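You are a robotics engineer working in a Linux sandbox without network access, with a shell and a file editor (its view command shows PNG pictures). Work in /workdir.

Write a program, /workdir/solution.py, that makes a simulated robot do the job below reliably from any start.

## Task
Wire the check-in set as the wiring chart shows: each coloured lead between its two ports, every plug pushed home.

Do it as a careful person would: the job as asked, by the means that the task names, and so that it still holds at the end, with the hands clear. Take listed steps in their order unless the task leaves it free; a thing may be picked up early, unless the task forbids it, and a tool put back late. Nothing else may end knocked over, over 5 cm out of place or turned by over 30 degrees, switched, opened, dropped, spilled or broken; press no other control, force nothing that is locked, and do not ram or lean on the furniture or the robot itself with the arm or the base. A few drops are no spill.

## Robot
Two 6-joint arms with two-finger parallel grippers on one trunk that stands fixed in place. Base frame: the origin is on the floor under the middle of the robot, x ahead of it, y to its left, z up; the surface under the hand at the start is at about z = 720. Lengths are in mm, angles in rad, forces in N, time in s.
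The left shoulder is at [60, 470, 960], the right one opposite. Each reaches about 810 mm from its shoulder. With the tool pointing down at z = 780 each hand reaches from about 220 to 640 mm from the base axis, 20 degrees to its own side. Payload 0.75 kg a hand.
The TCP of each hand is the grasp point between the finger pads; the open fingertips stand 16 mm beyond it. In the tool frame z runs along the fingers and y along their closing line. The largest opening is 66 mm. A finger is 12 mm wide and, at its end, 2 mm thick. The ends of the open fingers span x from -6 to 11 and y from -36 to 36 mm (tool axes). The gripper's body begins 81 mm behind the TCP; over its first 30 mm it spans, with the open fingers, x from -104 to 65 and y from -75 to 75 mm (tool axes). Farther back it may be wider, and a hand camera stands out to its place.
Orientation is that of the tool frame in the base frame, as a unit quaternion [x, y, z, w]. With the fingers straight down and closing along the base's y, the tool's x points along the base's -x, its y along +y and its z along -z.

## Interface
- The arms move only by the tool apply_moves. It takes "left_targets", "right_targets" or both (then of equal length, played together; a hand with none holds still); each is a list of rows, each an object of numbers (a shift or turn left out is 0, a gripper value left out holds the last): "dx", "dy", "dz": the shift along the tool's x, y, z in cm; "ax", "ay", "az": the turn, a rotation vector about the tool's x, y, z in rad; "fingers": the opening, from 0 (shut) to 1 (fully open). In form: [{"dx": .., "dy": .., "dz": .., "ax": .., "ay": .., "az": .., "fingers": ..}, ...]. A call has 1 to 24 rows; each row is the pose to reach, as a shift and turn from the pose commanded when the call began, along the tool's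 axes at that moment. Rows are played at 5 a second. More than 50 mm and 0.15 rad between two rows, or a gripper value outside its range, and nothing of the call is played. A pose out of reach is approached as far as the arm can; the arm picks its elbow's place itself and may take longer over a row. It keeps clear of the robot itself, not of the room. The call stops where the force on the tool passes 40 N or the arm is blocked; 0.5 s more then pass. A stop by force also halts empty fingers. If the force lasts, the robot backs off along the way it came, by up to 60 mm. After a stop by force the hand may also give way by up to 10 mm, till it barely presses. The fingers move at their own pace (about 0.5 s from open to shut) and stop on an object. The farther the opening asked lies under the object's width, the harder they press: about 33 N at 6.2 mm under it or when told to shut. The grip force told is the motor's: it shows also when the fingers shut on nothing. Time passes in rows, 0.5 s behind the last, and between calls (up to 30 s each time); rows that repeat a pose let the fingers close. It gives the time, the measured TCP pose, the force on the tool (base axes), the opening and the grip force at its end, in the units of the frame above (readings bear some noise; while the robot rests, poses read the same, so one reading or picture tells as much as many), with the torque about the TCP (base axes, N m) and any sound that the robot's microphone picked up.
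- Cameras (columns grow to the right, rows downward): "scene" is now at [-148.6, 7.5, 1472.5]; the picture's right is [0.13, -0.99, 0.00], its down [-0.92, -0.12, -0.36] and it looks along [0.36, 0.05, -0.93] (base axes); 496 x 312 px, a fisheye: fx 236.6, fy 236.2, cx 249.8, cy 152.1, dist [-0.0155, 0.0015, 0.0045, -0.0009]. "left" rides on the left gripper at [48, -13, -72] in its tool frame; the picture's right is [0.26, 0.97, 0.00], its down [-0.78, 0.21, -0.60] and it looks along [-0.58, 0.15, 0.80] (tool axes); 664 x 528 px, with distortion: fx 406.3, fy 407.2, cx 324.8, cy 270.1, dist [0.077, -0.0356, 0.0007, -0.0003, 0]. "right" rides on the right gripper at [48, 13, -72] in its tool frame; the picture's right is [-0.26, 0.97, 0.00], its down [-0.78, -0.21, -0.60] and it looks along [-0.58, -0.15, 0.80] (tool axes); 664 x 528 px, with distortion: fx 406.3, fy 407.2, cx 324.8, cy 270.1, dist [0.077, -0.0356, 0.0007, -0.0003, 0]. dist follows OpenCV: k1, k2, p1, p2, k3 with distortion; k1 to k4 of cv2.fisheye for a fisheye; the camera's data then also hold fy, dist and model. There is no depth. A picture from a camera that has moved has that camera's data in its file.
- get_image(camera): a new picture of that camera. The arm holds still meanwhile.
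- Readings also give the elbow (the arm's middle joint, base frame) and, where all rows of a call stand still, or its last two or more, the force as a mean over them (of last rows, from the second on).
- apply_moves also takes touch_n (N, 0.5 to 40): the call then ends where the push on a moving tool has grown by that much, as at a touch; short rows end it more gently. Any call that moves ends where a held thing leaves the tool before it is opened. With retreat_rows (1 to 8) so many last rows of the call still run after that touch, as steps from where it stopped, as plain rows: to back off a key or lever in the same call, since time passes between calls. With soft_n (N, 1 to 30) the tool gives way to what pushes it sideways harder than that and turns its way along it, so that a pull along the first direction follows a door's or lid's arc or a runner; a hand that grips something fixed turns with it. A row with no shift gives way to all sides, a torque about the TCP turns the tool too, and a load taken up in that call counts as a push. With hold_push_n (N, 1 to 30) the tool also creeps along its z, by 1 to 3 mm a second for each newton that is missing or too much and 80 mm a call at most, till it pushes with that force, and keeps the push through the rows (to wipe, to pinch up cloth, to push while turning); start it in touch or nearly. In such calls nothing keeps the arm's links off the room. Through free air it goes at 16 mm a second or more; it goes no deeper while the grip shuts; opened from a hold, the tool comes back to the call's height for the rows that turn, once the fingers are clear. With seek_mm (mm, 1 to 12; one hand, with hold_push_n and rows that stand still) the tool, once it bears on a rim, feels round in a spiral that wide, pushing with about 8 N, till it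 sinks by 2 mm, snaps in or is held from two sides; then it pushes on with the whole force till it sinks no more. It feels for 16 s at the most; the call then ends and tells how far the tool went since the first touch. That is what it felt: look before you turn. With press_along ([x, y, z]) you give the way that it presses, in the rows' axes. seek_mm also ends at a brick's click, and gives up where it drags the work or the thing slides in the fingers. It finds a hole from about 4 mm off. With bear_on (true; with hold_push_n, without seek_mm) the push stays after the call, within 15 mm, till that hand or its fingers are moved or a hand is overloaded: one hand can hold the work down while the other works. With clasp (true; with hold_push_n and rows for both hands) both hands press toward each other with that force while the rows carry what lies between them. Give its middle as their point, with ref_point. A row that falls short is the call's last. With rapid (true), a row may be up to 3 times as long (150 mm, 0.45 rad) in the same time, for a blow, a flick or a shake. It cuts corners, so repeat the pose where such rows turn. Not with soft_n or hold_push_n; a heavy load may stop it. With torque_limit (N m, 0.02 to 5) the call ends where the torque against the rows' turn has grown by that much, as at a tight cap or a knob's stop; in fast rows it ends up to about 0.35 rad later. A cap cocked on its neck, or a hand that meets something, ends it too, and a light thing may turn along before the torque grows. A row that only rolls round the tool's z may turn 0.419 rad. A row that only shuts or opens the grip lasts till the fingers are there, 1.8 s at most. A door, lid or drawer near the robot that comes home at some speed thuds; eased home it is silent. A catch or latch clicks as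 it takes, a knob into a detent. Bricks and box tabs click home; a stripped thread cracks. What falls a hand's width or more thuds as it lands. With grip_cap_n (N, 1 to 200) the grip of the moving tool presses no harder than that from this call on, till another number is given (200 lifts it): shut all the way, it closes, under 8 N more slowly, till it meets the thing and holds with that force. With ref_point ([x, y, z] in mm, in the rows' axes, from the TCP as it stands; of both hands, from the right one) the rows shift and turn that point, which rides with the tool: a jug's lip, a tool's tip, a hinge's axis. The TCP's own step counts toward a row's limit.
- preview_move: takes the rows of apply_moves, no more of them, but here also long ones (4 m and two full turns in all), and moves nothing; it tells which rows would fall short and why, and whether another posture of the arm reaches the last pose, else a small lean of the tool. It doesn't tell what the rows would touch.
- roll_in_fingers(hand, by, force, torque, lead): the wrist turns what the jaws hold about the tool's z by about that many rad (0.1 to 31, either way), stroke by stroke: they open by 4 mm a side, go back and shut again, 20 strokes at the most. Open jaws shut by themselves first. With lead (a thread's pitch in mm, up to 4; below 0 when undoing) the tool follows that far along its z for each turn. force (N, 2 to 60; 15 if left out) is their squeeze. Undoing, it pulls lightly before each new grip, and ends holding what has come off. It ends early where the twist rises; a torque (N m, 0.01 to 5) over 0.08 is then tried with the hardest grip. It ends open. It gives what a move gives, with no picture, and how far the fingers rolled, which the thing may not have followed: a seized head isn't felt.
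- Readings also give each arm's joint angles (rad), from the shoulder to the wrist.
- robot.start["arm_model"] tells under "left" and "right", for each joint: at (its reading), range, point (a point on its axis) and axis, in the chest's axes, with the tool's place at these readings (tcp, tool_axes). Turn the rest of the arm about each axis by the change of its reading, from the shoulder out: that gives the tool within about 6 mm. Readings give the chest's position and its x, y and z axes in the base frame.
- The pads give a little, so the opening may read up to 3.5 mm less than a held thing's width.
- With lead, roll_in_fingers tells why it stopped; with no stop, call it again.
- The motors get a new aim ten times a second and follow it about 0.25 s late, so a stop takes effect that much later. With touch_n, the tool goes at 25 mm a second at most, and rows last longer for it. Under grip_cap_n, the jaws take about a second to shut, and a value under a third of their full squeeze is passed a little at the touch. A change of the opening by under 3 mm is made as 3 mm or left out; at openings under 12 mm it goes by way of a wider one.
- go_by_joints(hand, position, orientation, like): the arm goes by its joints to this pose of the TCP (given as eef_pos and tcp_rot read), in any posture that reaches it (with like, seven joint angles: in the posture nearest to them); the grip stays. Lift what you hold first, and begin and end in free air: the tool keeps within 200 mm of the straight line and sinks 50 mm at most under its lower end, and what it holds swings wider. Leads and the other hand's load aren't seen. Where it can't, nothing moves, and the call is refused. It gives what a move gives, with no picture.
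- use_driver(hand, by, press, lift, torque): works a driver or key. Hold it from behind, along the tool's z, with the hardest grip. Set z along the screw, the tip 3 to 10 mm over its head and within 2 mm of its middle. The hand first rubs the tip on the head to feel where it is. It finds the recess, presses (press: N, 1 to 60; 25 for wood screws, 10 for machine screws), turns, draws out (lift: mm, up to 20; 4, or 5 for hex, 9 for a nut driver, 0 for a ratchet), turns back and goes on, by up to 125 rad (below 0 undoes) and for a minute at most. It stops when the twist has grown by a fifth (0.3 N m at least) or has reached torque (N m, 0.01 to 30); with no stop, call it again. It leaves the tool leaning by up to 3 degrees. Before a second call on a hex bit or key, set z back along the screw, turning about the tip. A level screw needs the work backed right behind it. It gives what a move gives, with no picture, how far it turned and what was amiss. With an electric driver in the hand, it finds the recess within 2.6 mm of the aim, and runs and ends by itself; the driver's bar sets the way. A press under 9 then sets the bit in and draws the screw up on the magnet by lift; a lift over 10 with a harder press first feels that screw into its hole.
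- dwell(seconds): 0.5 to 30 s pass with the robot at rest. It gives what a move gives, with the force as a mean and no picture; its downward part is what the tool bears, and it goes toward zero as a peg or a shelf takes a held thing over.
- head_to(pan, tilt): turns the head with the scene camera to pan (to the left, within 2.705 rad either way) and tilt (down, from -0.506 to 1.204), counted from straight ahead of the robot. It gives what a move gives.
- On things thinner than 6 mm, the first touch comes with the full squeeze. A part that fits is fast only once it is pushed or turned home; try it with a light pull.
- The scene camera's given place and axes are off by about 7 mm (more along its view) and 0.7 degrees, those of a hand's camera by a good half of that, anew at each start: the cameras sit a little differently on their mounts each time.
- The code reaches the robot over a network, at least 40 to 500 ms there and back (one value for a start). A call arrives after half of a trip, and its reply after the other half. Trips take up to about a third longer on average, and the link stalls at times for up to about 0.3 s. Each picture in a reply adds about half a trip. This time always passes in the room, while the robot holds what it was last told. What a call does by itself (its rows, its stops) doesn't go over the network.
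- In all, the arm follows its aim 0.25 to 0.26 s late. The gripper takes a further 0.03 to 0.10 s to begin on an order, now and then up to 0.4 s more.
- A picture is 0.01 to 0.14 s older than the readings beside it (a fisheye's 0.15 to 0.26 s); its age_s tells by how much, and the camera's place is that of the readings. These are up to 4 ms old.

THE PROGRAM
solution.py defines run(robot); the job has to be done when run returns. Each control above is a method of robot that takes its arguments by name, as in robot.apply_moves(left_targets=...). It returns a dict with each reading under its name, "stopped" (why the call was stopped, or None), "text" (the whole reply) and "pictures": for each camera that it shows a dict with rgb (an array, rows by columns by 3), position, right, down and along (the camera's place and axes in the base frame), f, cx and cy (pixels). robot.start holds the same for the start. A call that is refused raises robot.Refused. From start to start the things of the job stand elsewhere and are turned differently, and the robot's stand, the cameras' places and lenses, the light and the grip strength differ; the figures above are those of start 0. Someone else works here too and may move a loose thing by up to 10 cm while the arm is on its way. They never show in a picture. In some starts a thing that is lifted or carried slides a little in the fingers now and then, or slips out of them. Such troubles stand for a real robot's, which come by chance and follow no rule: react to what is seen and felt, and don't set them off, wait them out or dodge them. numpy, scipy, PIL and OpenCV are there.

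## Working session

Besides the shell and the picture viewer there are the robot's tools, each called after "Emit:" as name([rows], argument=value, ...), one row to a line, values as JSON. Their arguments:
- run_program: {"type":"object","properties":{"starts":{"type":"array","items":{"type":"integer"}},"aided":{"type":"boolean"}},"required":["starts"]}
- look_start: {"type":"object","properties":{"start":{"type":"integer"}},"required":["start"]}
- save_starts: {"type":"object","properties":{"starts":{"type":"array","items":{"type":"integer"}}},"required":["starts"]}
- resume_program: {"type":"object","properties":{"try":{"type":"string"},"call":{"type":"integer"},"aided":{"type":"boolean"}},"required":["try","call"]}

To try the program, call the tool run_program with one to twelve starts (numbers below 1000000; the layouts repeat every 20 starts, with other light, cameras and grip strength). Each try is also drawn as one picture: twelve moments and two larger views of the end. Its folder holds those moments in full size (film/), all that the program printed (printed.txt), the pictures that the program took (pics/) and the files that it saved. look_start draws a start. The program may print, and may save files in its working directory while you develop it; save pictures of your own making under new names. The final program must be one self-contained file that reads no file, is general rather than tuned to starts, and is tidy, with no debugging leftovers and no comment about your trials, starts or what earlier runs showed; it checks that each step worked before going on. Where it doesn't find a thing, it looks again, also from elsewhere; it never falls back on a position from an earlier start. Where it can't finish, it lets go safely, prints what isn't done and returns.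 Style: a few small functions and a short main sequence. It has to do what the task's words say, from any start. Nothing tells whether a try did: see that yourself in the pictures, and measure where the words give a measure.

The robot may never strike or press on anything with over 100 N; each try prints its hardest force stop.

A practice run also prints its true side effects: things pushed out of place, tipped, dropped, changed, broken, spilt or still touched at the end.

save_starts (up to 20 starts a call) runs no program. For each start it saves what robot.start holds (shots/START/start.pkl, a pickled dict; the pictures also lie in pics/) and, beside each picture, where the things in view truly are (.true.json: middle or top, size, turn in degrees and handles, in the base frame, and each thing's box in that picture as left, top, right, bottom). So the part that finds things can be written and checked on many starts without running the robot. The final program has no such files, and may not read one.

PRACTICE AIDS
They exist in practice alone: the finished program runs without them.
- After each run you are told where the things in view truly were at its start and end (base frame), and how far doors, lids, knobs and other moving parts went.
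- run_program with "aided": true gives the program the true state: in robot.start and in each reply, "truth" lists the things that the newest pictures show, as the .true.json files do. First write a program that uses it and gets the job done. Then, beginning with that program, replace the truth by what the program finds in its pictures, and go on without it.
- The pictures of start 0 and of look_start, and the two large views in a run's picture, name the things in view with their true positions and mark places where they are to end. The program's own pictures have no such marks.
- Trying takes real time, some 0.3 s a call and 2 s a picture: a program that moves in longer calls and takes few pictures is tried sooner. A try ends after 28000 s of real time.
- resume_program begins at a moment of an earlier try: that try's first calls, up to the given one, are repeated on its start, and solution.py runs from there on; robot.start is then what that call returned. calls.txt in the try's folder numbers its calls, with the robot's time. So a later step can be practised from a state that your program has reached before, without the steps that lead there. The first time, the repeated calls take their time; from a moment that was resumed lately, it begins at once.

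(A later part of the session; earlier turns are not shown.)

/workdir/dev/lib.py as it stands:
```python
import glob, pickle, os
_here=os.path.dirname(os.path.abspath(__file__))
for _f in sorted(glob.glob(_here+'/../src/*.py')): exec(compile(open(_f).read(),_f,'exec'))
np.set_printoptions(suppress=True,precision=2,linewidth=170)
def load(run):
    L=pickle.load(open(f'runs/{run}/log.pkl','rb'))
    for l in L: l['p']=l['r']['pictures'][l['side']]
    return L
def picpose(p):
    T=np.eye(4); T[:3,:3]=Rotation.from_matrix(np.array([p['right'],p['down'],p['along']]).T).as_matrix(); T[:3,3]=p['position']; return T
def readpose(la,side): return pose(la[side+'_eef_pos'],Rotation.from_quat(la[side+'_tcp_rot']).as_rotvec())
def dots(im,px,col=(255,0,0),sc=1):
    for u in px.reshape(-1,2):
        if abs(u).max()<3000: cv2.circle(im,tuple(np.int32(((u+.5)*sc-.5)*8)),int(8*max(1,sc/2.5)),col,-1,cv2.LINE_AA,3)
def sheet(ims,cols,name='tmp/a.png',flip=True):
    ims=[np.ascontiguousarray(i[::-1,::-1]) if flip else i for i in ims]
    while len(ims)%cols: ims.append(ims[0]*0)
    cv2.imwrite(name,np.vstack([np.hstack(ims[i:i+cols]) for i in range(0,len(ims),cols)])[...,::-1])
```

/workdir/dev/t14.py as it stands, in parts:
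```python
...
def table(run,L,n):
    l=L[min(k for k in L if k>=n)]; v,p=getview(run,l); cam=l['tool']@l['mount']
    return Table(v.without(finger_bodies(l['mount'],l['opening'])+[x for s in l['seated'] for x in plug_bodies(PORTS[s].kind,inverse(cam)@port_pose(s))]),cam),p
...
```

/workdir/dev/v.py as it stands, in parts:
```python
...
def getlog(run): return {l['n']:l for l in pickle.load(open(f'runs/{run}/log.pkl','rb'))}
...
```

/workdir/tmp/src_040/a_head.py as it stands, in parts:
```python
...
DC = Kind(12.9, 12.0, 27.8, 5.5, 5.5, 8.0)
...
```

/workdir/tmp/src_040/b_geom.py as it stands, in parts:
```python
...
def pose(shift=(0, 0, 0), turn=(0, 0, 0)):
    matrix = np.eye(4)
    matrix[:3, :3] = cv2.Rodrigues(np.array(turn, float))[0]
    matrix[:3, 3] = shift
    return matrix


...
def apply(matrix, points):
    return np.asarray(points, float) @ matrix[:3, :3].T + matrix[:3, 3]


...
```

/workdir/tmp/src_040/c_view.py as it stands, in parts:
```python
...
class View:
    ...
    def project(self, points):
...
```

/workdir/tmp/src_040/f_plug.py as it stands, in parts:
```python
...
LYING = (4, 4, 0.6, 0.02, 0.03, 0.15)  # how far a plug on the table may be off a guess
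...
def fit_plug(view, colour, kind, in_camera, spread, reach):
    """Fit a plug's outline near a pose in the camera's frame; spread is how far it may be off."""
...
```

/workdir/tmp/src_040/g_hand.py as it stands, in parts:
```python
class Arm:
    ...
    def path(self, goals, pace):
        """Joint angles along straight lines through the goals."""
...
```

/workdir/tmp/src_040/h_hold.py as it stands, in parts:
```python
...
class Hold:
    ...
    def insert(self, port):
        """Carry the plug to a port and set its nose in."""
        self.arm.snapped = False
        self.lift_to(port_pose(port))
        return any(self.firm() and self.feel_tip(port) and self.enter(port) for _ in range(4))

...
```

```bash
cd /workdir && cat src/h_hold*
```

```text
# ---------------------------------------------------------------- handling a plug

IN_HAND = np.array([1.5, 0.5, 1.0, 0.01, 0.04, 0.015])  # how far a held plug may be off its last pose
IN_PORT = (3, 0.5, 0.4, 0.02, 0.06, 0.08)  # how far a plug in a port may be off a guess
SKID = {"left": 0.7, "right": -0.2}  # mm to aim aside, as a soft arm skids away from its shoulder at a touch
ENTERING = ((5, 0), (10, 1), (15, 2.5), (20, 4), (25, 6), (30, 8))  # pushes in N, forward and down
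FRONTS = np.array([(2, y, z, 4) for y in range(-370, 371, 6) for z in (8, 22, 36, 50, 64)])  # balls over the boxes' fronts
SEATING = ((22, 0, 0), (28, 0, 0), (33, -2.5, 0), (35, 2, 0), (35, -1, 2.5), (35, -1, -2.5), (35, -5, 0),
           (42, -1, 0), (50, -1, 0))  # pushes in N, with the degrees of pitch and yaw by which they rock the plug
FINISHING = (35, 35, 42)  # pushes in N, after the snap


def port_pose(port, depth=0.0):
    """A plug's pose on a port's axis; at depth 0 it is home."""
    return pose((depth, PORTS[port].y, PORT_Z))


def seated_plugs(seated):
    return [Plug(LEADS[port], PORTS[port].kind, port_pose(port), 1) for port in seated]


def seated_bodies(arm, seated):
    return [body for plug in seated_plugs(seated) for body in plug_bodies(plug.kind, inverse(arm.camera) @ plug.pose)]


def look(arm, seated, held=()):
    """Take a picture, and correct the arm's place by the ports that it shows."""
    near, far = arm.fingers()
    view = arm.picture().without([near])
    arm.tracker.update(view.without([far, *held, *seated_bodies(arm, seated)]), arm.angles)
    return view


def look_at_table(arm, seated):
    return Table(look(arm, seated).without(arm.fingers() + seated_bodies(arm, seated)), arm.camera)


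def before_port(port):
    return hand_pose((-85, PORTS[port].y, 85), 0, np.radians(20))


def look_at_port(arm, port, seated, slack):
    """The plug that sticks in a port, or None. Unless it is seen within slack of home, look from elsewhere too."""
    colour, kind, sights = LEADS[port], PORTS[port].kind, []
    for shift in ((0, 0, 0), (10, 22, 0), (10, -22, 0)):
        arm.move(pose(shift) @ before_port(port), opening=66, pace=35)
        view, plugs = look(arm, seated | {port}).without(arm.fingers()), []
        for depth, droop in ((0, 0), (-4, 0), (-4, -0.15)):
            guess = port_pose(port, depth) @ pose(turn=(0, droop, 0))
            fit = fit_plug(view, colour, kind, inverse(arm.camera) @ guess, IN_PORT, 12)
            plugs.append(Plug(colour, kind, nudged(guess, fit.step), fit.matched.mean()))
        sights += [plug for plug in distinct(plugs)[:1] if plug.quality > 0.39]
        if sights and sights[-1].pose[0, 3] > -slack:
            return sights[-1]
    return max(sights, key=lambda plug: plug.quality, default=None)


def grasp_pose(plug, pitch, height=0.0, along=0.0, across=0.0):
    """The tool's pose with the fingertips beside a plug, or so far off that place."""
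    tool = footing(plug) @ hand_pose((0, 0, 0), 0, pitch)
    spot = apply(plug.pose, (11 - plug.kind.length, 0, -plug.kind.height / 2))
    tool[:3, 3] = spot + footing(plug)[:3, :3] @ (along, across, height) - tool[:3, :3] @ FINGER[2]
    return tool


def clear(tool, opening, seated):
    """Whether the gripper's body stays above the boxes, of which the printer is the tall one,
    and the fingers, taken as a wedge, keep off their fronts and off the seated plugs."""
    face = apply(tool, [(x, y, -81) for x in np.linspace(-104, 65, 9) for y in (-75, 0, 75)])
    balls = np.concatenate([FRONTS, *map(spine, seated_plugs(seated))])
    x, y, up = (apply(inverse(tool), balls[:, :3]) * (1, 1, -1) + (0, 0, 16)).T
    gaps = np.max([-up, x - 10 - 0.19 * up, -0.6 - x - 0.14 * up, abs(y) - opening / 2 - 2 - 0.43 * up], axis=0)
    return all((face[:, 0] < -8) | (face[:, 2] > np.where(face[:, 1] > 225, 120, 90))) and all(gaps > balls[:, 3] + 2)


class Slide:
    """Keeps a plug's tip on a line into the boxes while it goes forward. The joints keep the lag that
    they have and never turn back; the arm is so soft that a push is an aim far beyond the port."""

    def __init__(self, hold, axis):
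        self.arm, self.tip, self.mouth = hold.arm, hold.tip, axis[:3, 3]
        self.turn = hold.tool_for(axis)[:3, :3]
        self.lag, self.drift = self.arm.aim - self.arm.angles, np.zeros(3)

    @property
    def place(self):
        """Where the tip is, from the line's mouth."""
        return apply(self.arm.tool, self.tip) - self.mouth

    def aim(self, depth, rock=(0, 0)):
        goal = pose(turn=np.radians([0, *rock]))
        goal[:3, :3] = goal[:3, :3] @ self.turn
        goal[:3, 3] = self.mouth + self.drift + (depth, 0, 0) - goal[:3, :3] @ self.tip
        return self.arm.tracker.angles_for(goal, self.arm.angles) + self.lag

    def advance(self, depth):
        self.drift[1:] -= 0.35 * (self.place[1:] - (SKID[self.arm.side], 0))
        self.arm.play([self.aim(depth)] * 2)

    def recentre(self):
        """Move the line to where the hole has guided the tip."""
        self.mouth = self.mouth + self.place * (0, 1, 0)

    def press(self, forward, down, rock=(0, 0)):
        """Push and ease off again. The fingers hold above the plug's axis, so a straight push needs
        a downward part; more of it if the plug has begun to rear up."""
        slopes = jacobian(lambda angles: apply(self.arm.tracker.tool(angles), self.tip), self.arm.angles)[1]
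        force = (forward, 0, -down) - forward * self.place * (0, 0.1, 0.1)
        rest, strain = self.aim(self.place[0] + 1, rock), slopes.T @ force / STIFFNESS
        shares = (0.7, 1, 1, 1, 1) if forward < 40 else (1, 1, 1)
        self.arm.play([rest + share * strain for share in (*shares, 5 / forward)], rapid=True)


class Hold:
    """A plug in an arm's fingers."""

    def __init__(self, arm, plug, seated):
        self.arm, self.colour, self.kind, self.seated = arm, plug.colour, plug.kind, seated
        upright = hand_pose((0, 0, 0))
        centred = vector(upright @ inverse(arm.tool) @ plug.pose) * [1, 0, 1, 0, 1, 0]  # as the fingers set it
        self.in_tool = self.anchor = inverse(upright) @ nudged(np.eye(4), centred)
        self.tip = apply(self.in_tool, (self.kind.nose_length, 0, 0))
        self.slide = None

    @property
    def pose(self):
        return self.arm.tool @ self.in_tool

    def lean(self):
        """How far the hand leans when the plug is level."""
        return np.arctan2(self.in_tool[2, 0], -self.in_tool[0, 0])

    def tool_for(self, plug):
        """The tool's pose that puts the plug there, as far as the hand may lean."""
        excess = self.lean() - np.clip(self.lean(), 0, 0.7)
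        return plug @ pose((0, 0, 20 * abs(excess)), (0, excess, 0)) @ inverse(self.in_tool)

    def gripped(self):
        return abs(self.arm.opening + 1.1 - self.kind.width) < 1.0

    def firm(self):
        """Whether the plug lies well enough in the fingers to be pushed."""
        along, _, up = apply(inverse(self.in_tool), FINGER[2])
        return self.gripped() and 4 - self.kind.length < along < -10 and up < -2.5 and 0.18 < self.lean() < 0.7

    def check(self, slack=1.0):
        """Look where the plug and the ports are; tells whether the plug is seen in the fingers."""
        in_camera, fits = inverse(self.arm.tracker.mount) @ self.anchor, []
        view = look(self.arm, self.seated, plug_bodies(self.kind, in_camera, 30))
        for spread, reach in ((slack, 12), (4, 36)):
            fits.append(fit_plug(view, self.colour, self.kind, in_camera, IN_HAND * [spread, 1, spread, 1, spread, 1], reach))
            if fits[-1].matched.sum() > 0.62 * fits[-1].seen.sum():
                break
        fit = fits[-1] if fits[-1].matched.sum() > fits[0].matched.sum() + 4 else fits[0]
        if fit.matched.sum() <= max(8, 0.45 * fit.seen.sum()):
            return False
        self.in_tool = nudged(self.anchor, fit.step)
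        if self.moved(self.anchor):
            self.anchor = self.in_tool
        return self.gripped()

    def moved(self, since):
        """Whether the camera sees the plug elsewhere in the fingers than at an earlier pose."""
        before, now = (apply(inverse(self.arm.tracker.mount) @ matrix, body_corners(self.kind))
                       for matrix in (since, self.in_tool))
        return np.linalg.norm(unit(before) - unit(now), axis=1).max() > 0.01

    def lift_to(self, goal):
        """Lift the plug over the other leads, to a place above the goal."""
        above = pose((min(0, -50 - goal[0, 3]), 0, 80 - goal[2, 3])) @ goal
        rise = pose((min(0, -50 - self.pose[0, 3]), 0, 80 - self.pose[2, 3])) @ self.arm.tool
        self.arm.move(rise, self.tool_for(above), pace=18)
        self.check(2)

    def line_up(self, axis):
        """Bring the tip to 20 mm before a mouth, going forward at the end."""
        return all(self.arm.move(self.tool_for(axis @ pose((-back - self.kind.nose_length, 0, 0))), pace=12)
                   and self.check() and self.firm() for back in (32, 20))

    def feel_tip(self, port):
        """One camera can't tell well how far off the plug is, so touch the plate above the hole with it."""
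        axis = pose((0, 0, 4.5 + self.kind.nose_height / 2)) @ port_pose(port)
        if not self.line_up(axis):
            return False
        self.tip = apply(self.in_tool, (self.kind.nose_length, 0, 0))
        slide = Slide(self, axis)
        for depth in np.arange(-17, 4.1, 3):
            slide.advance(depth)
        slide.press(9, 0)
        if not (self.check() and self.firm()):
            return False
        ray = apply(self.in_tool, (-self.kind.length / 2, 0, 0)) - self.arm.tracker.mount[:3, 3]
        tip = apply(self.in_tool, (self.kind.nose_length, 0, 0))
        error = apply(self.arm.tool, tip)[0]
        self.tip, self.felt = tip - ray * error / (self.arm.tool[0, :3] @ ray), self.in_tool
        return self.back_off() and abs(error) < 6

    def back_off(self):
        self.arm.relax()
        return self.arm.move(pose((-12, 0, 0)) @ self.arm.tool, pace=4, free=False)

    def enter(self, port):
        """Creep along the port's axis; tells whether the nose has gone into the hole."""
        if not self.line_up(port_pose(port)) or self.moved(self.felt):
            return False
        self.slide = Slide(self, port_pose(port))
        for count, depth in enumerate(np.arange(-18, 3.1, 1.4)):
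            self.slide.advance(depth)
            if count in (4, 10) and (not self.check() or self.moved(self.felt)):
                return False
        for push in ENTERING:
            self.slide.press(*push)
            if self.slide.place[0] > 2 or self.arm.snapped:
                return True
        self.back_off()
        return False

    def insert(self, port):
        """Carry the plug to a port and set its nose in."""
        self.arm.snapped = False
        self.lift_to(port_pose(port))
        return any(self.firm() and self.feel_tip(port) and self.enter(port) for _ in range(4))

    def shove(self, force, rock):
        """Push a plug whose nose is in its port; tells whether it has kept its place in the fingers."""
        self.slide.recentre()
        self.slide.press(force, 0.28 * force, rock)
        depth, _, rise = self.slide.place
        return self.gripped() and depth < self.kind.nose_length + 3 and abs(rise) < 3

    def push_home(self):
        """A plug only snaps in when it is straight, so push and rock it until it does, and then push
        until it goes no further. Lets go, and tells whether it snapped."""
        for force, *rock in SEATING:
            if not self.shove(force, rock) or self.arm.snapped:
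                break
        for force in FINISHING if self.arm.snapped else ():
            before = self.slide.place[0]
            if not self.shove(force, np.divide(rock, 2)) or self.slide.place[0] < before + 0.5:
                break
        self.arm.relax()
        let_go(self.arm, self.kind)
        return self.arm.snapped

    def can_lay(self, goal):
        tool = self.tool_for(goal)
        return clear(tool, self.kind.width + 14, self.seated) and self.arm.ease(tool) > 0

    def put_down(self, goal):
        if self.gripped():
            self.lift_to(goal)
            self.arm.move(self.tool_for(pose((0, 0, 15)) @ goal), pace=12)
            self.check()
            self.arm.move(self.tool_for(goal), pace=5, free=False)
        let_go(self.arm, self.kind)


def let_go(arm, kind):
    """Open the fingers and draw them up and back."""
    arm.grip(kind.width + 14)
    arm.move(pose((-12, 0, 25)) @ arm.tool, pose((-30, 0, 65)) @ arm.tool, pace=12)


def grasp(arm, plug, seated):
    """Shut the fingers on a plug. Gives the hold, or None."""
    hold = Hold(arm, plug, seated)
    arm.grip(0)
    if hold.gripped():
        return hold
    let_go(arm, plug.kind)
    return None


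def survey(arm, plug, pitch, seated):
    """A lying plug as it is seen from close by, if need be from its sides; or None if it is gone."""
    fits = []
    arm.move(grasp_pose(plug, min(pitch, 0.2), 100, -40), opening=66)
    for lean, along, across in ((pitch, -34, 0), (0.2, -30, 30), (0.2, -30, -30)):
        tool = grasp_pose(plug, lean, 58, along, across)
        if clear(tool, 66, seated) and arm.move(tool, opening=66):
            fits += [other for other in look_at_table(arm, seated).plugs(set(LEADS) - seated)
                     if other[:2] == plug[:2] and np.linalg.norm(middle(other) - middle(plug)) < 15]
        if any(fit.quality > 0.65 for fit in fits):
            break
    return max(fits, key=lambda fit: fit.quality, default=None)


def can_land(arm, plug, landing, pitch, seated):
    """Whether the fingers can come down there, and then open for the grasp."""
    along, across, height, opening = landing
    tools = [grasp_pose(plug, pitch, height + up, along, across) for up in (0, 15, 30, 45)]
    return (all(clear(tool, opening, seated) for tool in tools) and arm.ease(tools[0]) > -0.08
            and clear(grasp_pose(plug, pitch, height, along), plug.kind.width + 12, seated))


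def choose_landing(arm, plug, others, least, pitch, seated):
    """The best place to come down, with at least so much room from other leads; or None."""
    ranked = sorted((drawback - room(plug, others, landing), drawback, landing) for landing, drawback in landings(plug.kind))
    return next((landing for cost, drawback, landing in ranked
                 if drawback - cost > least and can_land(arm, plug, landing, pitch, seated)), None)


def refit(arm, plug, seated, spread):
    """The plug as a new picture shows it, if it shows it well."""
    view = look(arm, seated)
    for off in (spread, 6) if plug.kind.nose_length else ():
        fit = fit_plug(view, plug.colour, plug.kind, inverse(arm.camera) @ plug.pose,
                       (off, off, 0.7, 0.01, 0.01, 0.03 * off), 7 * off)
        if fit.matched.sum() > max(10, fit.seen.sum() / 2):
            return plug._replace(pose=nudged(plug.pose, fit.step))
    return plug


def land(arm, plug, landing, pitch, seated):
    """Bring the fingertips down to both sides of a lying plug, looking again on the way. Gives it as last seen."""
    along, across, height, opening = landing
    arm.move(grasp_pose(plug, pitch, 58, along, across), opening=opening, pace=12)
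    goal = grasp_pose(plug, pitch, 19, along, across)
    arm.move(goal, pace=8)
    arm.settle(goal, 1.2, 2)
    plug = refit(arm, plug, seated, 3)
    if along or height:
        goal = grasp_pose(plug, pitch, height + 2, along)
        arm.move(grasp_pose(plug, pitch, height + 2, along, across), goal, pace=6, free=False)
        arm.grip(plug.kind.width + 13)
        arm.settle(goal, 2, 2)
        arm.move(grasp_pose(plug, pitch, 2), pace=6, free=False)
    for hops in ((-2,), (4, -2), (4, -2)):
        arm.move(*(grasp_pose(plug, pitch, hop) for hop in hops), pace=6, free=False)
        plug = refit(arm, plug, seated, 2)
        miss = (arm.tool - grasp_pose(plug, pitch, -2))[:3, 3] @ footing(plug)[:3, :3]
        if all(abs(miss) < (2.2, 3, 3.8)):
            break
    return plug


def pick_up(arm, plug, landing, pitch, seated):
    """Take a lying plug. Gives the hold, or None."""
    plug = survey(arm, plug, pitch, seated)
    hold = plug and grasp(arm, land(arm, plug, landing, pitch, seated), seated)
    if hold:
        back = min(-5, -50 - plug.pose[0, 3])  # out from under the ports
        arm.move(pose((back * 0.8, 0, 8)) @ arm.tool, pose((back, 0, 23)) @ arm.tool, pace=8)
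        hold.check()
    return hold


def drag(arm, piece, landing, pitch, shift, seated):
    """Pinch a piece of a lead on the table, and draw it along."""
    arm.move(grasp_pose(piece, min(pitch, 0.2), 100, -20), grasp_pose(piece, pitch, 70), opening=66)
    look(arm, seated)
    land(arm, piece, landing, pitch, seated)
    arm.grip(0)
    if arm.opening > 0.5:
        arm.move(*(pose(share * shift) @ grasp_pose(piece, pitch, 5) for share in (0.1, 1)), pace=6, free=False)
    let_go(arm, piece.kind)


def take_in_port(arm, plug, port, pitch, seated):
    """Take hold of a plug that hangs part way in its port, ready to push it. Gives the hold, or None."""
    goal = grasp_pose(plug, pitch, -3)
    behind = pose((-10, 0, 0)) @ goal
    arm.move(pose((0, 0, 25)) @ behind, opening=plug.kind.width + 14)
    look(arm, seated | {port})
    arm.move(behind, goal, pace=5)
    hold = grasp(arm, plug, seated)
    if hold:
        arm.snapped = False
        hold.check()
        hold.tip = apply(inverse(arm.tool), (plug.pose[0, 3] + plug.kind.nose_length, PORTS[port].y, PORT_Z))
        hold.slide = Slide(hold, port_pose(port))
    return hold
```

```bash
cd /workdir && cat src/i_job*; cat dev/build.py; cat tmp/x.py
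```

```text
# ---------------------------------------------------------------- keeping the leads apart
# A carried plug goes over every cord on its way. Two leads hook into each other once each has been on top.

Place = namedtuple("Place", "x y slope")
HOMES = {port: Place(-14, PORTS[port].y, 0) for port in LEADS}


def place_of(plug):
    return Place(*middle(plug)[:2].tolist(), float(np.clip(np.tan(heading(plug.pose[:, 0])), -0.6, 0.6)))


def beside(one, other):
    """How far a plug, or its cord, lies to the left of another."""
    x = min(one.x, other.x)
    return one.y + (x - one.x) * one.slope - other.y - (x - other.x) * other.slope


def crossed(places, port, goal, margin=18):
    """The pairs of upper and lower colour that may come of carrying a port's plug to a goal. What lies
    within the margin of a cord that is laid down or hangs from its port may be on either side of it."""
    starts = {other: beside(places[port], place) for other, place in places.items() if other != port}
    return frozenset((LEADS[port], LEADS[other]) for other, start in starts.items()
                     if beside(goal, places[other]) * (1 if start > 0 else -1) < margin
                     or abs(start) < margin and places[other] == HOMES[other])


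def hooks(places, over):
    """How often leads hook into each other, if all plugs go from these places to their ports in the best order."""
    loose, states = {port for port in places if places[port] != HOMES[port]}, {(frozenset(), over)}
    for _ in loose:
        moves = {(done, port): crossed({**places, **{other: HOMES[other] for other in done}}, port, HOMES[port])
                 for done in {done for done, _ in states} for port in loose - done}
        states = {(done | {port}, pairs | moves[done, port]) for done, pairs in states for port in loose - done}
    return min(sum(pair[::-1] in pairs for pair in pairs) for _, pairs in states) / 2


def threat(plug, port):
    """How near the lead from a port will hang to a lying plug: from 0 to 1, which is right over it."""
    y, far = (PORTS[name].y for name in (port, mate(port)))
    angle = np.linspace(0, 1.57, 40)
    course = np.c_[-150 * np.sin(angle) - 30, (y + far + (y - far) * np.cos(angle) ** 0.6) / 2]
    return max(0.0, 1 - np.linalg.norm(course - middle(plug)[:2], axis=1).min() / 40)


def mate(port):
    return next(other for other in CHART[LEADS[port]] if other != port)


# ---------------------------------------------------------------- the job

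PITCHES = np.radians([30, 25, 35, 20, 16])  # how far the hand may lean back over a plug that it pushes
UPRIGHT = np.radians([8, 0])  # leans that only serve to move a plug on the table
VIEWS = ((-170, 120, 10), (-222, 195, -17), (-130, 120, -5))  # x, z and lean of the hand in a search
SNAPPED, UNSURE = 5.0, 0.8  # mm by which a plug may seem to stand out, if it was heard to go home or not
Way = namedtuple("Way", "direct merit arm pitch")
Step = namedtuple("Step", "cost port direct")


def find_set(arm):
    """Calibrate an arm's camera, and find the ports with it."""
    y = 50 if arm.side == "left" else -120
    for shift, height, pitch in ((0, 0, 0), (50, 30, 0.2), (-50, -20, -0.2), (100, 0, 0.1)):
        arm.go((340, y + shift, 830 + height), pitch, opening=66)
        arm.calibrate()
        if arm.agreement > 0.8:
            break
    for shift, height, pitch in ((0, 0, 0.35), (60, 30, 0.25), (-60, -20, 0.45), (120, 20, 0.35), (-120, 20, 0.35)):
        arm.go((330, y + shift, 860 + height), pitch)
        if arm.agreement > 0.55 and arm.tracker.acquire(arm.picture().without(arm.fingers()), arm.angles):
            return True
    return False


def assigned(plugs, ports):
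    """For each of these ports, the plug that goes into it."""
    pairs = {}
    for colour, kind in {plug[:2] for plug in plugs}:
        fitting = [port for port in ports if (LEADS[port], PORTS[port].kind) == (colour, kind)]
        alike = [plug for plug in plugs if plug[:2] == (colour, kind)][:len(fitting)]
        ways = [[(middle(plug)[1] - PORTS[port].y) ** 2 for port in fitting] for plug in alike]
        pairs.update((fitting[b], alike[a]) for a, b in zip(*linear_sum_assignment(ways)))
    return pairs


class Job:
    def __init__(self, robot):
        self.arms = Arm(robot, "left"), Arm(robot, "right")
        self.active = None
        self.seated, self.over, self.tries, self.misses = set(), set(), Counter(), Counter()
        self.loose, self.sketches, self.dice = {}, [], np.random.default_rng(0)
        for arm in self.arms:
            arm.park()

    def use(self, arm):
        """Give an arm the room in front of the set."""
        if self.active not in (None, arm):
            self.active.park()
        self.active = arm
        return arm

    def arm_for(self, tool):
        return self.use(max(self.arms, key=lambda arm: min(arm.ease(tool), 0.05) + 0.03 * (arm is self.active)))

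    def open_ports(self):
        return [port for port in LEADS if port not in self.seated]

    def search(self):
        """Find the loose plugs, and which lead lies over which at the crossing nearest to them.
        Where plugs are missing, look again from elsewhere."""
        ports, found, votes, self.sketches = self.open_ports(), [], Counter(), []
        sway = 37 * sum(self.tries.values()) % 60 - 30
        for round_, (x, z, lean) in enumerate(VIEWS):
            places = [y for y in np.arange(-380, 400, 110) + sway + 45 * round_
                      if y < 385 and (round_ or any(abs(y - PORTS[port].y) < 140 for port in ports))]
            for y in places[::-1] if self.active is self.arms[0] else places:
                tool = hand_pose((x, y, z), 0, np.radians(lean))
                arm = self.arm_for(tool)
                arm.move(tool, opening=66, pace=35)
                table = look_at_table(arm, self.seated)
                self.sketches.append(Sketch(table))
                for pair, crossing_x in table.crossings():
                    votes[pair] += 2 ** (crossing_x / 20)
                found += table.plugs(ports)
            self.loose = assigned(distinct(found), ports)
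            if len(self.loose) == len(ports) and (round_ or self.tries):
                break
        self.note({pair for pair in votes if votes[pair] > votes[pair[::-1]]})

    def note(self, pairs):
        """Keep in mind that of each of these pairs of colours the first one is now on top."""
        self.over = {pair for pair in self.over | pairs if pair[::-1] not in pairs}

    def places(self):
        return {port: HOMES[port] for port in self.seated} | {port: place_of(plug) for port, plug in self.loose.items()}

    def tangle(self, port, goal):
        """What it costs in hooked leads, now or later, to carry a port's plug to a goal next."""
        places = self.places()
        return 400 * hooks({**places, port: goal}, crossed(places, port, goal) | self.over)

    def ways(self, plug, port):
        """Each arm and lean with which a plug can be taken, the best first: those that also reach the port."""
        ways = []
        for arm, pitch in product(self.arms, np.r_[PITCHES, UPRIGHT]):
            grasp = grasp_pose(plug, pitch)
            ease = arm.ease(grasp) if clear(grasp, plug.kind.width + 12, self.seated) else -1
            if ease > 0:
                at_port = arm.ease(port_pose(port) @ inverse(plug.pose) @ grasp) if pitch in PITCHES else -1
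                merit = min(ease, 0.15) + np.clip(at_port, 0, 0.15) - abs(pitch - PITCHES[0]) / 6
                ways.append(Way(at_port > 0, merit, arm, pitch))
        return sorted(ways, key=lambda way: way[:2], reverse=True)

    def spots(self, port):
        """A port's plug as it may be laid down, away from the leads and so that it can be taken straight
        to the port from there; each with its cost, the cheapest first."""
        plug, corner = self.loose[port], Table.GRID[0, 0, :2]
        taken = np.max([sketch.taken for sketch in self.sketches], axis=0)
        ends = apply(plug.pose, [(0, 0, 0), (-90, 0, 0)])[:, :2] - corner
        cv2.line(taken, *np.int32(ends[:, ::-1]).tolist(), 0, 28)
        free, spots = depth_in(1 - taken), []
        for y in PORTS[port].y + np.arange(-110, 111, 10):
            tangle = self.tangle(port, Place(-90, float(y), 0)) + 0.15 * abs(y - PORTS[port].y)
            for back, yaw in product(range(0, 61, 15), (0, -0.4, 0.4)):
                laid = plug._replace(pose=pose((-45 - back, y, plug.kind.height / 2), (0, 0, yaw)))
                row, column = np.int32(middle(laid)[:2] - corner)
                lack = max(25 - free[row - 15:row + 15, column].min(), 0)
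                at_risk = max(threat(laid, other) for other in LEADS if other != port)
                spots.append((tangle + 0.1 * back + 10 * abs(yaw) + lack + 40 * at_risk, laid))
        return ((cost, laid) for cost, laid in sorted(spots, key=lambda entry: entry[0])
                if any(way.direct for way in self.ways(laid, port)))

    def steps(self, port):
        """What can be done with a port's plug: put it in, or else lay it in a better place. Those steps
        are cheapest that tangle nothing, that hang no cord over a loose plug, and that finish a lead."""
        plug = self.loose[port]
        covers = sum(threat(other, port) for other in self.loose.values() if other is not plug)
        at_risk = max((threat(plug, other) for other in self.open_ports() if other != port), default=0)
        cost = 20 * self.tries[port] ** 2 - 25 * at_risk - 35 * (mate(port) in self.seated)
        aside, _ = next(self.spots(port), (1000, None))
        if not any(way.direct for way in self.ways(plug, port)):
            return [Step(cost + aside + 50 * covers, port, False)]
        return [Step(cost + self.tangle(port, HOMES[port]) + 100 * covers, port, True),
                Step(cost + aside + 170 - 100 * at_risk + 120 * self.tries[port], port, False)]

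    def others(self, plug):
        """Balls that fill the other plugs near this one, and their cords."""
        near = [other for other in (*self.loose.values(), *seated_plugs(self.seated))
                if other is not plug and abs(other.pose[1, 3] - plug.pose[1, 3]) < 200]
        return np.concatenate([np.zeros((0, 4)), *map(spine, near), *(course(other, self.sketches) for other in near)])

    def take(self, plug, port):
        """Pick a plug up in the best way that has room, asking for less room with every try. If there is none,
        or that has failed twice, draw it elsewhere. Gives the hold or None, and whether it reaches the port."""
        others, least = self.others(plug), -3 * max(self.tries[port] - 3, 0)
        for direct, _, arm, pitch in self.ways(plug, port) if self.misses[port] < 2 else ():
            landing = choose_landing(arm, plug, others, least, pitch, self.seated)
            if landing:
                hold = pick_up(self.use(arm), plug, landing, pitch, self.seated)
                self.misses[port] += not hold
                return hold, direct
        self.misses[port] = 0
        self.draw_out(plug, port, others)
        return None, False

    def draw_out(self, plug, port, others):
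        """Draw a plug by its cord or its front end, away from the boxes and to where it has room."""
        def whim():  # so that no two tries are alike
            return self.dice.uniform(0, self.tries[port] - 1)

        back = np.clip(-75 - plug.pose[0, 3], -60, 20)
        shift = max((np.array([back, side, 0]) for side in (-30, 0, 30) if side or back < -25),
                    key=lambda way: room(plug._replace(pose=pose(way) @ plug.pose), others)
                    - abs(plug.pose[1, 3] + way[1] - PORTS[port].y) / 30 + whim())
        options = []
        for piece, cost in handles(plug, self.sketches):
            cost += whim()
            options += [(cost + drawback - room(piece, others, landing), piece, landing)
                        for landing, drawback in landings(piece.kind) if not landing.along]
        for (_, piece, landing), pitch, arm in product(sorted(options, key=lambda entry: entry[0]), (0.5, 0.3, 0.1), self.arms):
            tool = grasp_pose(piece, pitch)
            if can_land(arm, piece, landing, pitch, self.seated) and min(arm.ease(tool), arm.ease(pose(shift) @ tool)) > 0:
                return drag(self.use(arm), piece, landing, pitch, shift, self.seated)

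    def review(self, arm, port, slack):
        """Look whether a port's plug is home. If it hangs out by more than slack, take it anew and push."""
        self.seated.discard(port)
        for _ in range(4):
            plug = look_at_port(arm, port, self.seated, slack)
            if plug is None:
                return
            if plug.pose[0, 3] > -slack:
                self.seated.add(port)
                return
            pitch = max(PITCHES, key=lambda lean: min(arm.ease(grasp_pose(plug, lean)), 0.03))
            hold = take_in_port(arm, plug, port, pitch, self.seated)
            if hold:
                slack = SNAPPED if hold.push_home() else slack + 0.3

    def review_all(self, ports, slack):
        for port in sorted(ports, key=lambda port: PORTS[port].y, reverse=self.active is self.arms[0]):
            self.review(self.arm_for(before_port(port)), port, slack)

    def advance(self):
        """Seat one more plug, or make way for one."""
        self.search()
        if not self.loose:
            self.tries[None] += 3
            self.review_all(self.open_ports(), UNSURE)
            return
        _, port, direct = min(step for port in self.loose for step in self.steps(port))
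        self.tries[port] += 1
        hold, reaches = self.take(self.loose[port], port)
        if hold and direct and reaches and hold.insert(port):
            self.note(crossed(self.places(), port, HOMES[port], 0))
            self.review(hold.arm, port, SNAPPED if hold.push_home() else UNSURE)
        elif hold:
            laid = next((laid for _, laid in self.spots(port) if hold.can_lay(laid.pose)), self.loose[port])
            self.note(crossed(self.places(), port, place_of(laid), 0))
            hold.put_down(laid.pose)

    def recheck(self):
        """Look at the seated plugs again, after one was heard to come out and when all seem to be in."""
        if any(arm.popped for arm in self.arms):
            for arm in self.arms:
                arm.popped = False
            self.review_all(self.seated, UNSURE)
        if not self.open_ports():
            self.review_all(LEADS, SNAPPED)


def run(robot):
    job = Job(robot)
    try:
        if all(find_set(job.use(arm)) for arm in job.arms):
            while job.open_ports() and sum(job.tries.values()) < 40:
                job.advance()
                job.recheck()
    except robot.Refused as refusal:
        print(f"Stopped, as a move was refused: {refusal}")
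        let_go(job.active, USB_A)
    job.use(None)
    print(f"Not plugged in: {', '.join(job.open_ports())}" if job.open_ports() else "All leads are plugged in.")
import sys,glob
s=''.join(open(f).read() for f in sorted(glob.glob('/workdir/src/*.py')))
for t in sys.argv[1:]: s+='\n\n'+open(t).read()
open('/workdir/solution.py','w').write(s); print(len(s.splitlines()),'lines')
import sys,re; sys.path.insert(0,'dev')
from v import *
from t14 import table
run='040_start104'; L=getlog(run); ims=[]
for n in L:
    if 64<n<=90:
        t=table(run,L,n)[0]
        P=[p for p in t.plugs(list(LEADS)) if p.colour=='red']
        print(n,[(np.r_[p.pose[:2,3],np.degrees(heading(p.pose[:,0]))].round().tolist(),round(p.quality,2)) for p in P])
        if any(abs(p.pose[1,3]+195)<15 for p in P) or n>78:
            v,p=getview(run,L[n]); u=v.project(apply(t.to_camera,(-36,-196,6))); im=cv2.getRectSubPix(p['rgb'],(160,160),tuple(u)); im=cv2.resize(im,None,fx=2,fy=2,interpolation=cv2.INTER_CUBIC); im=np.ascontiguousarray(im[::-1,::-1]); cv2.putText(im,str(n),(5,18),0,.6,(0,255,255),2); ims.append(im)
sheet(ims,5,flip=False)
```

```bash
cd /workdir && cp -r src tmp/src_040 2>/dev/null; ls runs | tail -20; cat dev/t14.py | head -30; cat dev/v.py | head -60; python3 tmp/x.py
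```

```text
037_start68
037_start70
037_start72
037_start75
037_start78
037_start82
037_start83
039_start65
040_start100
040_start101
040_start104
040_start105
040_start109
040_start111
040_start113
040_start114
040_start116
040_start117
040_start119
040_start125
import sys; sys.path.insert(0,'dev')
from v import *
import time
# t14.py run n,n,n colour x y ... : cords round a plug from logged looks
def table(run,L,n):
    l=L[min(k for k in L if k>=n)]; v,p=getview(run,l); cam=l['tool']@l['mount']
    return Table(v.without(finger_bodies(l['mount'],l['opening'])+[x for s in l['seated'] for x in plug_bodies(PORTS[s].kind,inverse(cam)@port_pose(s))]),cam),p
def draw(cords,kind,ld=None,sc=3):
    im=np.full((136*sc,94*sc,3),255,np.uint8); P=lambda x,y:(int((47-y)*sc),int((56-x)*sc))
    for x,y,z in cords[np.argsort(cords[:,2])]: cv2.rectangle(im,P(x+1,y+1),P(x-1,y-1),(int(z*5.5),0,int(255-z*5.5)),-1)
    cv2.rectangle(im,P(0,kind.width/2),P(-kind.length,-kind.width/2),(0,160,0),2)
    if ld: xc=15.5-kind.length+ld[0]; cv2.rectangle(im,P(xc+6,ld[1]+ld[3]/2+2),P(xc-6,ld[1]-ld[3]/2-2),(0,0,0),2)
    return im
if __name__=='__main__':
    ims=[]
    for spec in sys.argv[1:]:
        run,ns,col,x,y=spec.split(':'); L=getlog(run); T=[table(run,L,int(n)) for n in ns.split(',')]; t0=time.time()
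        fits=[next((p for p in t.plugs(set(LEADS)) if p.colour==col and np.hypot(*(p.pose[:2,3]-(int(x),int(y))))<20),None) for t,_ in T]
        best=max(filter(None,fits),key=lambda f:f.quality); cords=cords_round([(t,f or best) for (t,_),f in zip(T,fits)])
        W=sorted(landings(best.kind),key=lambda w:w[1]-room(cords,best.kind,w[0]))
        print(spec,[f and round(f.quality,2) for f in fits],len(cords),[(tuple(w[0]),round(room(cords,best.kind,w[0]),1)) for w in W[:2]],round(time.time()-t0,1))
        ims.append(np.hstack([cv2.resize(T[0][1]['rgb'][::-1,::-1],(513,408)),draw(cords,best.kind,W[0][0])]))
    sheet(ims,2,flip=False)
import sys; sys.path.insert(0,'dev')
from lib import *
import json
def getview(run,l):
    names=sorted([f[:-4] for f in glob.glob(f'runs/{run}/pics/*.png') if not os.path.basename(f).startswith('000')],key=lambda f:int(os.path.basename(f).split('_')[0]))
    b=names[l['k']+(len(names)-getlog(run)[max(getlog(run))]['k']-1 if int(run[:3])>17 and not glob.glob(f'runs/{run}/pics/000*') else 0)] if 'k' in l else names[[int(x.split()[0]) for x in open(f'runs/{run}/calls.txt') if 'get_image' in x].index(l['n'])]; p=json.load(open(b+'.json')); p['rgb']=np.ascontiguousarray(cv2.imread(b+'.png')[...,::-1]); return View(p),p
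def getlog(run): return {l['n']:l for l in pickle.load(open(f'runs/{run}/log.pkl','rb'))}
if __name__=='__main__':
    # v.py run cols scale size idx...
    run=sys.argv[1]; L=getlog(run); cols=int(sys.argv[2]); sc=float(sys.argv[3]); sz=int(sys.argv[4]); ims=[]
    for i in map(int,sys.argv[5:]):
        l=L[min(k for k in L if k>=i)]; v,p=getview(run,l); cam=l['tool']@l['mount']
        im=cv2.resize(p['rgb'],None,fx=sc,fy=sc,interpolation=cv2.INTER_CUBIC)
        if not os.environ.get('RAW'):
            near=apply(inverse(cam),PORT_EDGES[:,0]); dots(im,v.project(near[near[:,2]>30]),(255,0,255),sc)
            for col,k,c,m in l['fits'][-1:]: dots(im,v.project(apply(c,outline(Kind(*k),c)[:,0])),(255,255,0),sc)
        if sz:
            u=v.project(apply(inverse(l['mount']),[-10,0,16])); im=cv2.getRectSubPix(im,(int(sz*sc),int(sz*sc)),tuple(u*sc))
        im=np.ascontiguousarray(im[::-1,::-1]); cv2.putText(im,f"{l['n']}",(5,18),0,.6,(0,255,255),2); ims.append(im)
    sheet(ims,cols,flip=False)
65 []
67 []
69 []
72 []
74 [([-50.0, -195.0, 174.0], np.float64(0.8))]
76 [([-33.0, -329.0, -5.0], np.float64(0.96)), ([-22.0, -197.0, -5.0], np.float64(0.62))]
78 [([-33.0, -328.0, -5.0], np.float64(0.96))]
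83 [([-35.0, -326.0, -5.0], np.float64(0.62))]
85 [([-33.0, -329.0, -5.0], np.float64(0.74))]
87 [([-22.0, -198.0, -5.0], np.float64(0.94))]
89 []
```

```bash
cd /workdir && cat dev/lib.py | head -30; cat > tmp/y.py <<'E'
import sys,re; sys.path.insert(0,'dev')
from v import *
from t14 import table
run='040_start104'; L=getlog(run); ims=[]
for n in (74,76,87):
    t,p=table(run,L,n)
    u=t.view.project(apply(t.to_camera,(-36,-196,6)))
    for src in (p['rgb'],np.dstack([t.masks['orange']*255]*3).astype(np.uint8)):
        im=cv2.getRectSubPix(src,(160,160),tuple(u)); im=cv2.resize(im,None,fx=2,fy=2,interpolation=cv2.INTER_CUBIC); im=np.ascontiguousarray(im[::-1,::-1]); cv2.putText(im,str(n),(5,18),0,.6,(0,255,255),2); ims.append(im)
    for yaw in (0,np.pi):
        for x in (-36,):
            g=t.to_camera@pose((x,-196,6),(0,0,yaw-0.09))@pose((14,0,0))
            f=fit_plug(t.views[4],'red',DC,g,LYING,3); print(n,yaw,f.matched.mean(),f.seen.mean(),f.step.round(1))
sheet(ims,6,flip=False)
E
python3 tmp/y.py
```

```text
import glob, pickle, os
_here=os.path.dirname(os.path.abspath(__file__))
for _f in sorted(glob.glob(_here+'/../src/*.py')): exec(compile(open(_f).read(),_f,'exec'))
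np.set_printoptions(suppress=True,precision=2,linewidth=170)
def load(run):
    L=pickle.load(open(f'runs/{run}/log.pkl','rb'))
    for l in L: l['p']=l['r']['pictures'][l['side']]
    return L
def picpose(p):
    T=np.eye(4); T[:3,:3]=Rotation.from_matrix(np.array([p['right'],p['down'],p['along']]).T).as_matrix(); T[:3,3]=p['position']; return T
def readpose(la,side): return pose(la[side+'_eef_pos'],Rotation.from_quat(la[side+'_tcp_rot']).as_rotvec())
def dots(im,px,col=(255,0,0),sc=1):
    for u in px.reshape(-1,2):
        if abs(u).max()<3000: cv2.circle(im,tuple(np.int32(((u+.5)*sc-.5)*8)),int(8*max(1,sc/2.5)),col,-1,cv2.LINE_AA,3)
def sheet(ims,cols,name='tmp/a.png',flip=True):
    ims=[np.ascontiguousarray(i[::-1,::-1]) if flip else i for i in ims]
    while len(ims)%cols: ims.append(ims[0]*0)
    cv2.imwrite(name,np.vstack([np.hstack(ims[i:i+cols]) for i in range(0,len(ims),cols)])[...,::-1])
74 0 0.7169811320754716 0.9245283018867925 [-0.2 -0.3 -0.  -0.   0.  -0. ]
74 3.141592653589793 0.76 1.0 [ 0.2  0.1 -0.   0.   0.  -0. ]
76 0 0.45098039215686275 0.45098039215686275 [-0.3  0.4  0.  -0.   0.   0. ]
76 3.141592653589793 0.39215686274509803 0.39215686274509803 [ 0.1 -0.2  0.  -0.  -0.   0. ]
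87 0 0.9056603773584906 0.9245283018867925 [-0.1 -0.2 -0.  -0.   0.  -0. ]
87 3.141592653589793 0.8653846153846154 1.0 [ 0.5  0.  -0.   0.   0.  -0. ]
```

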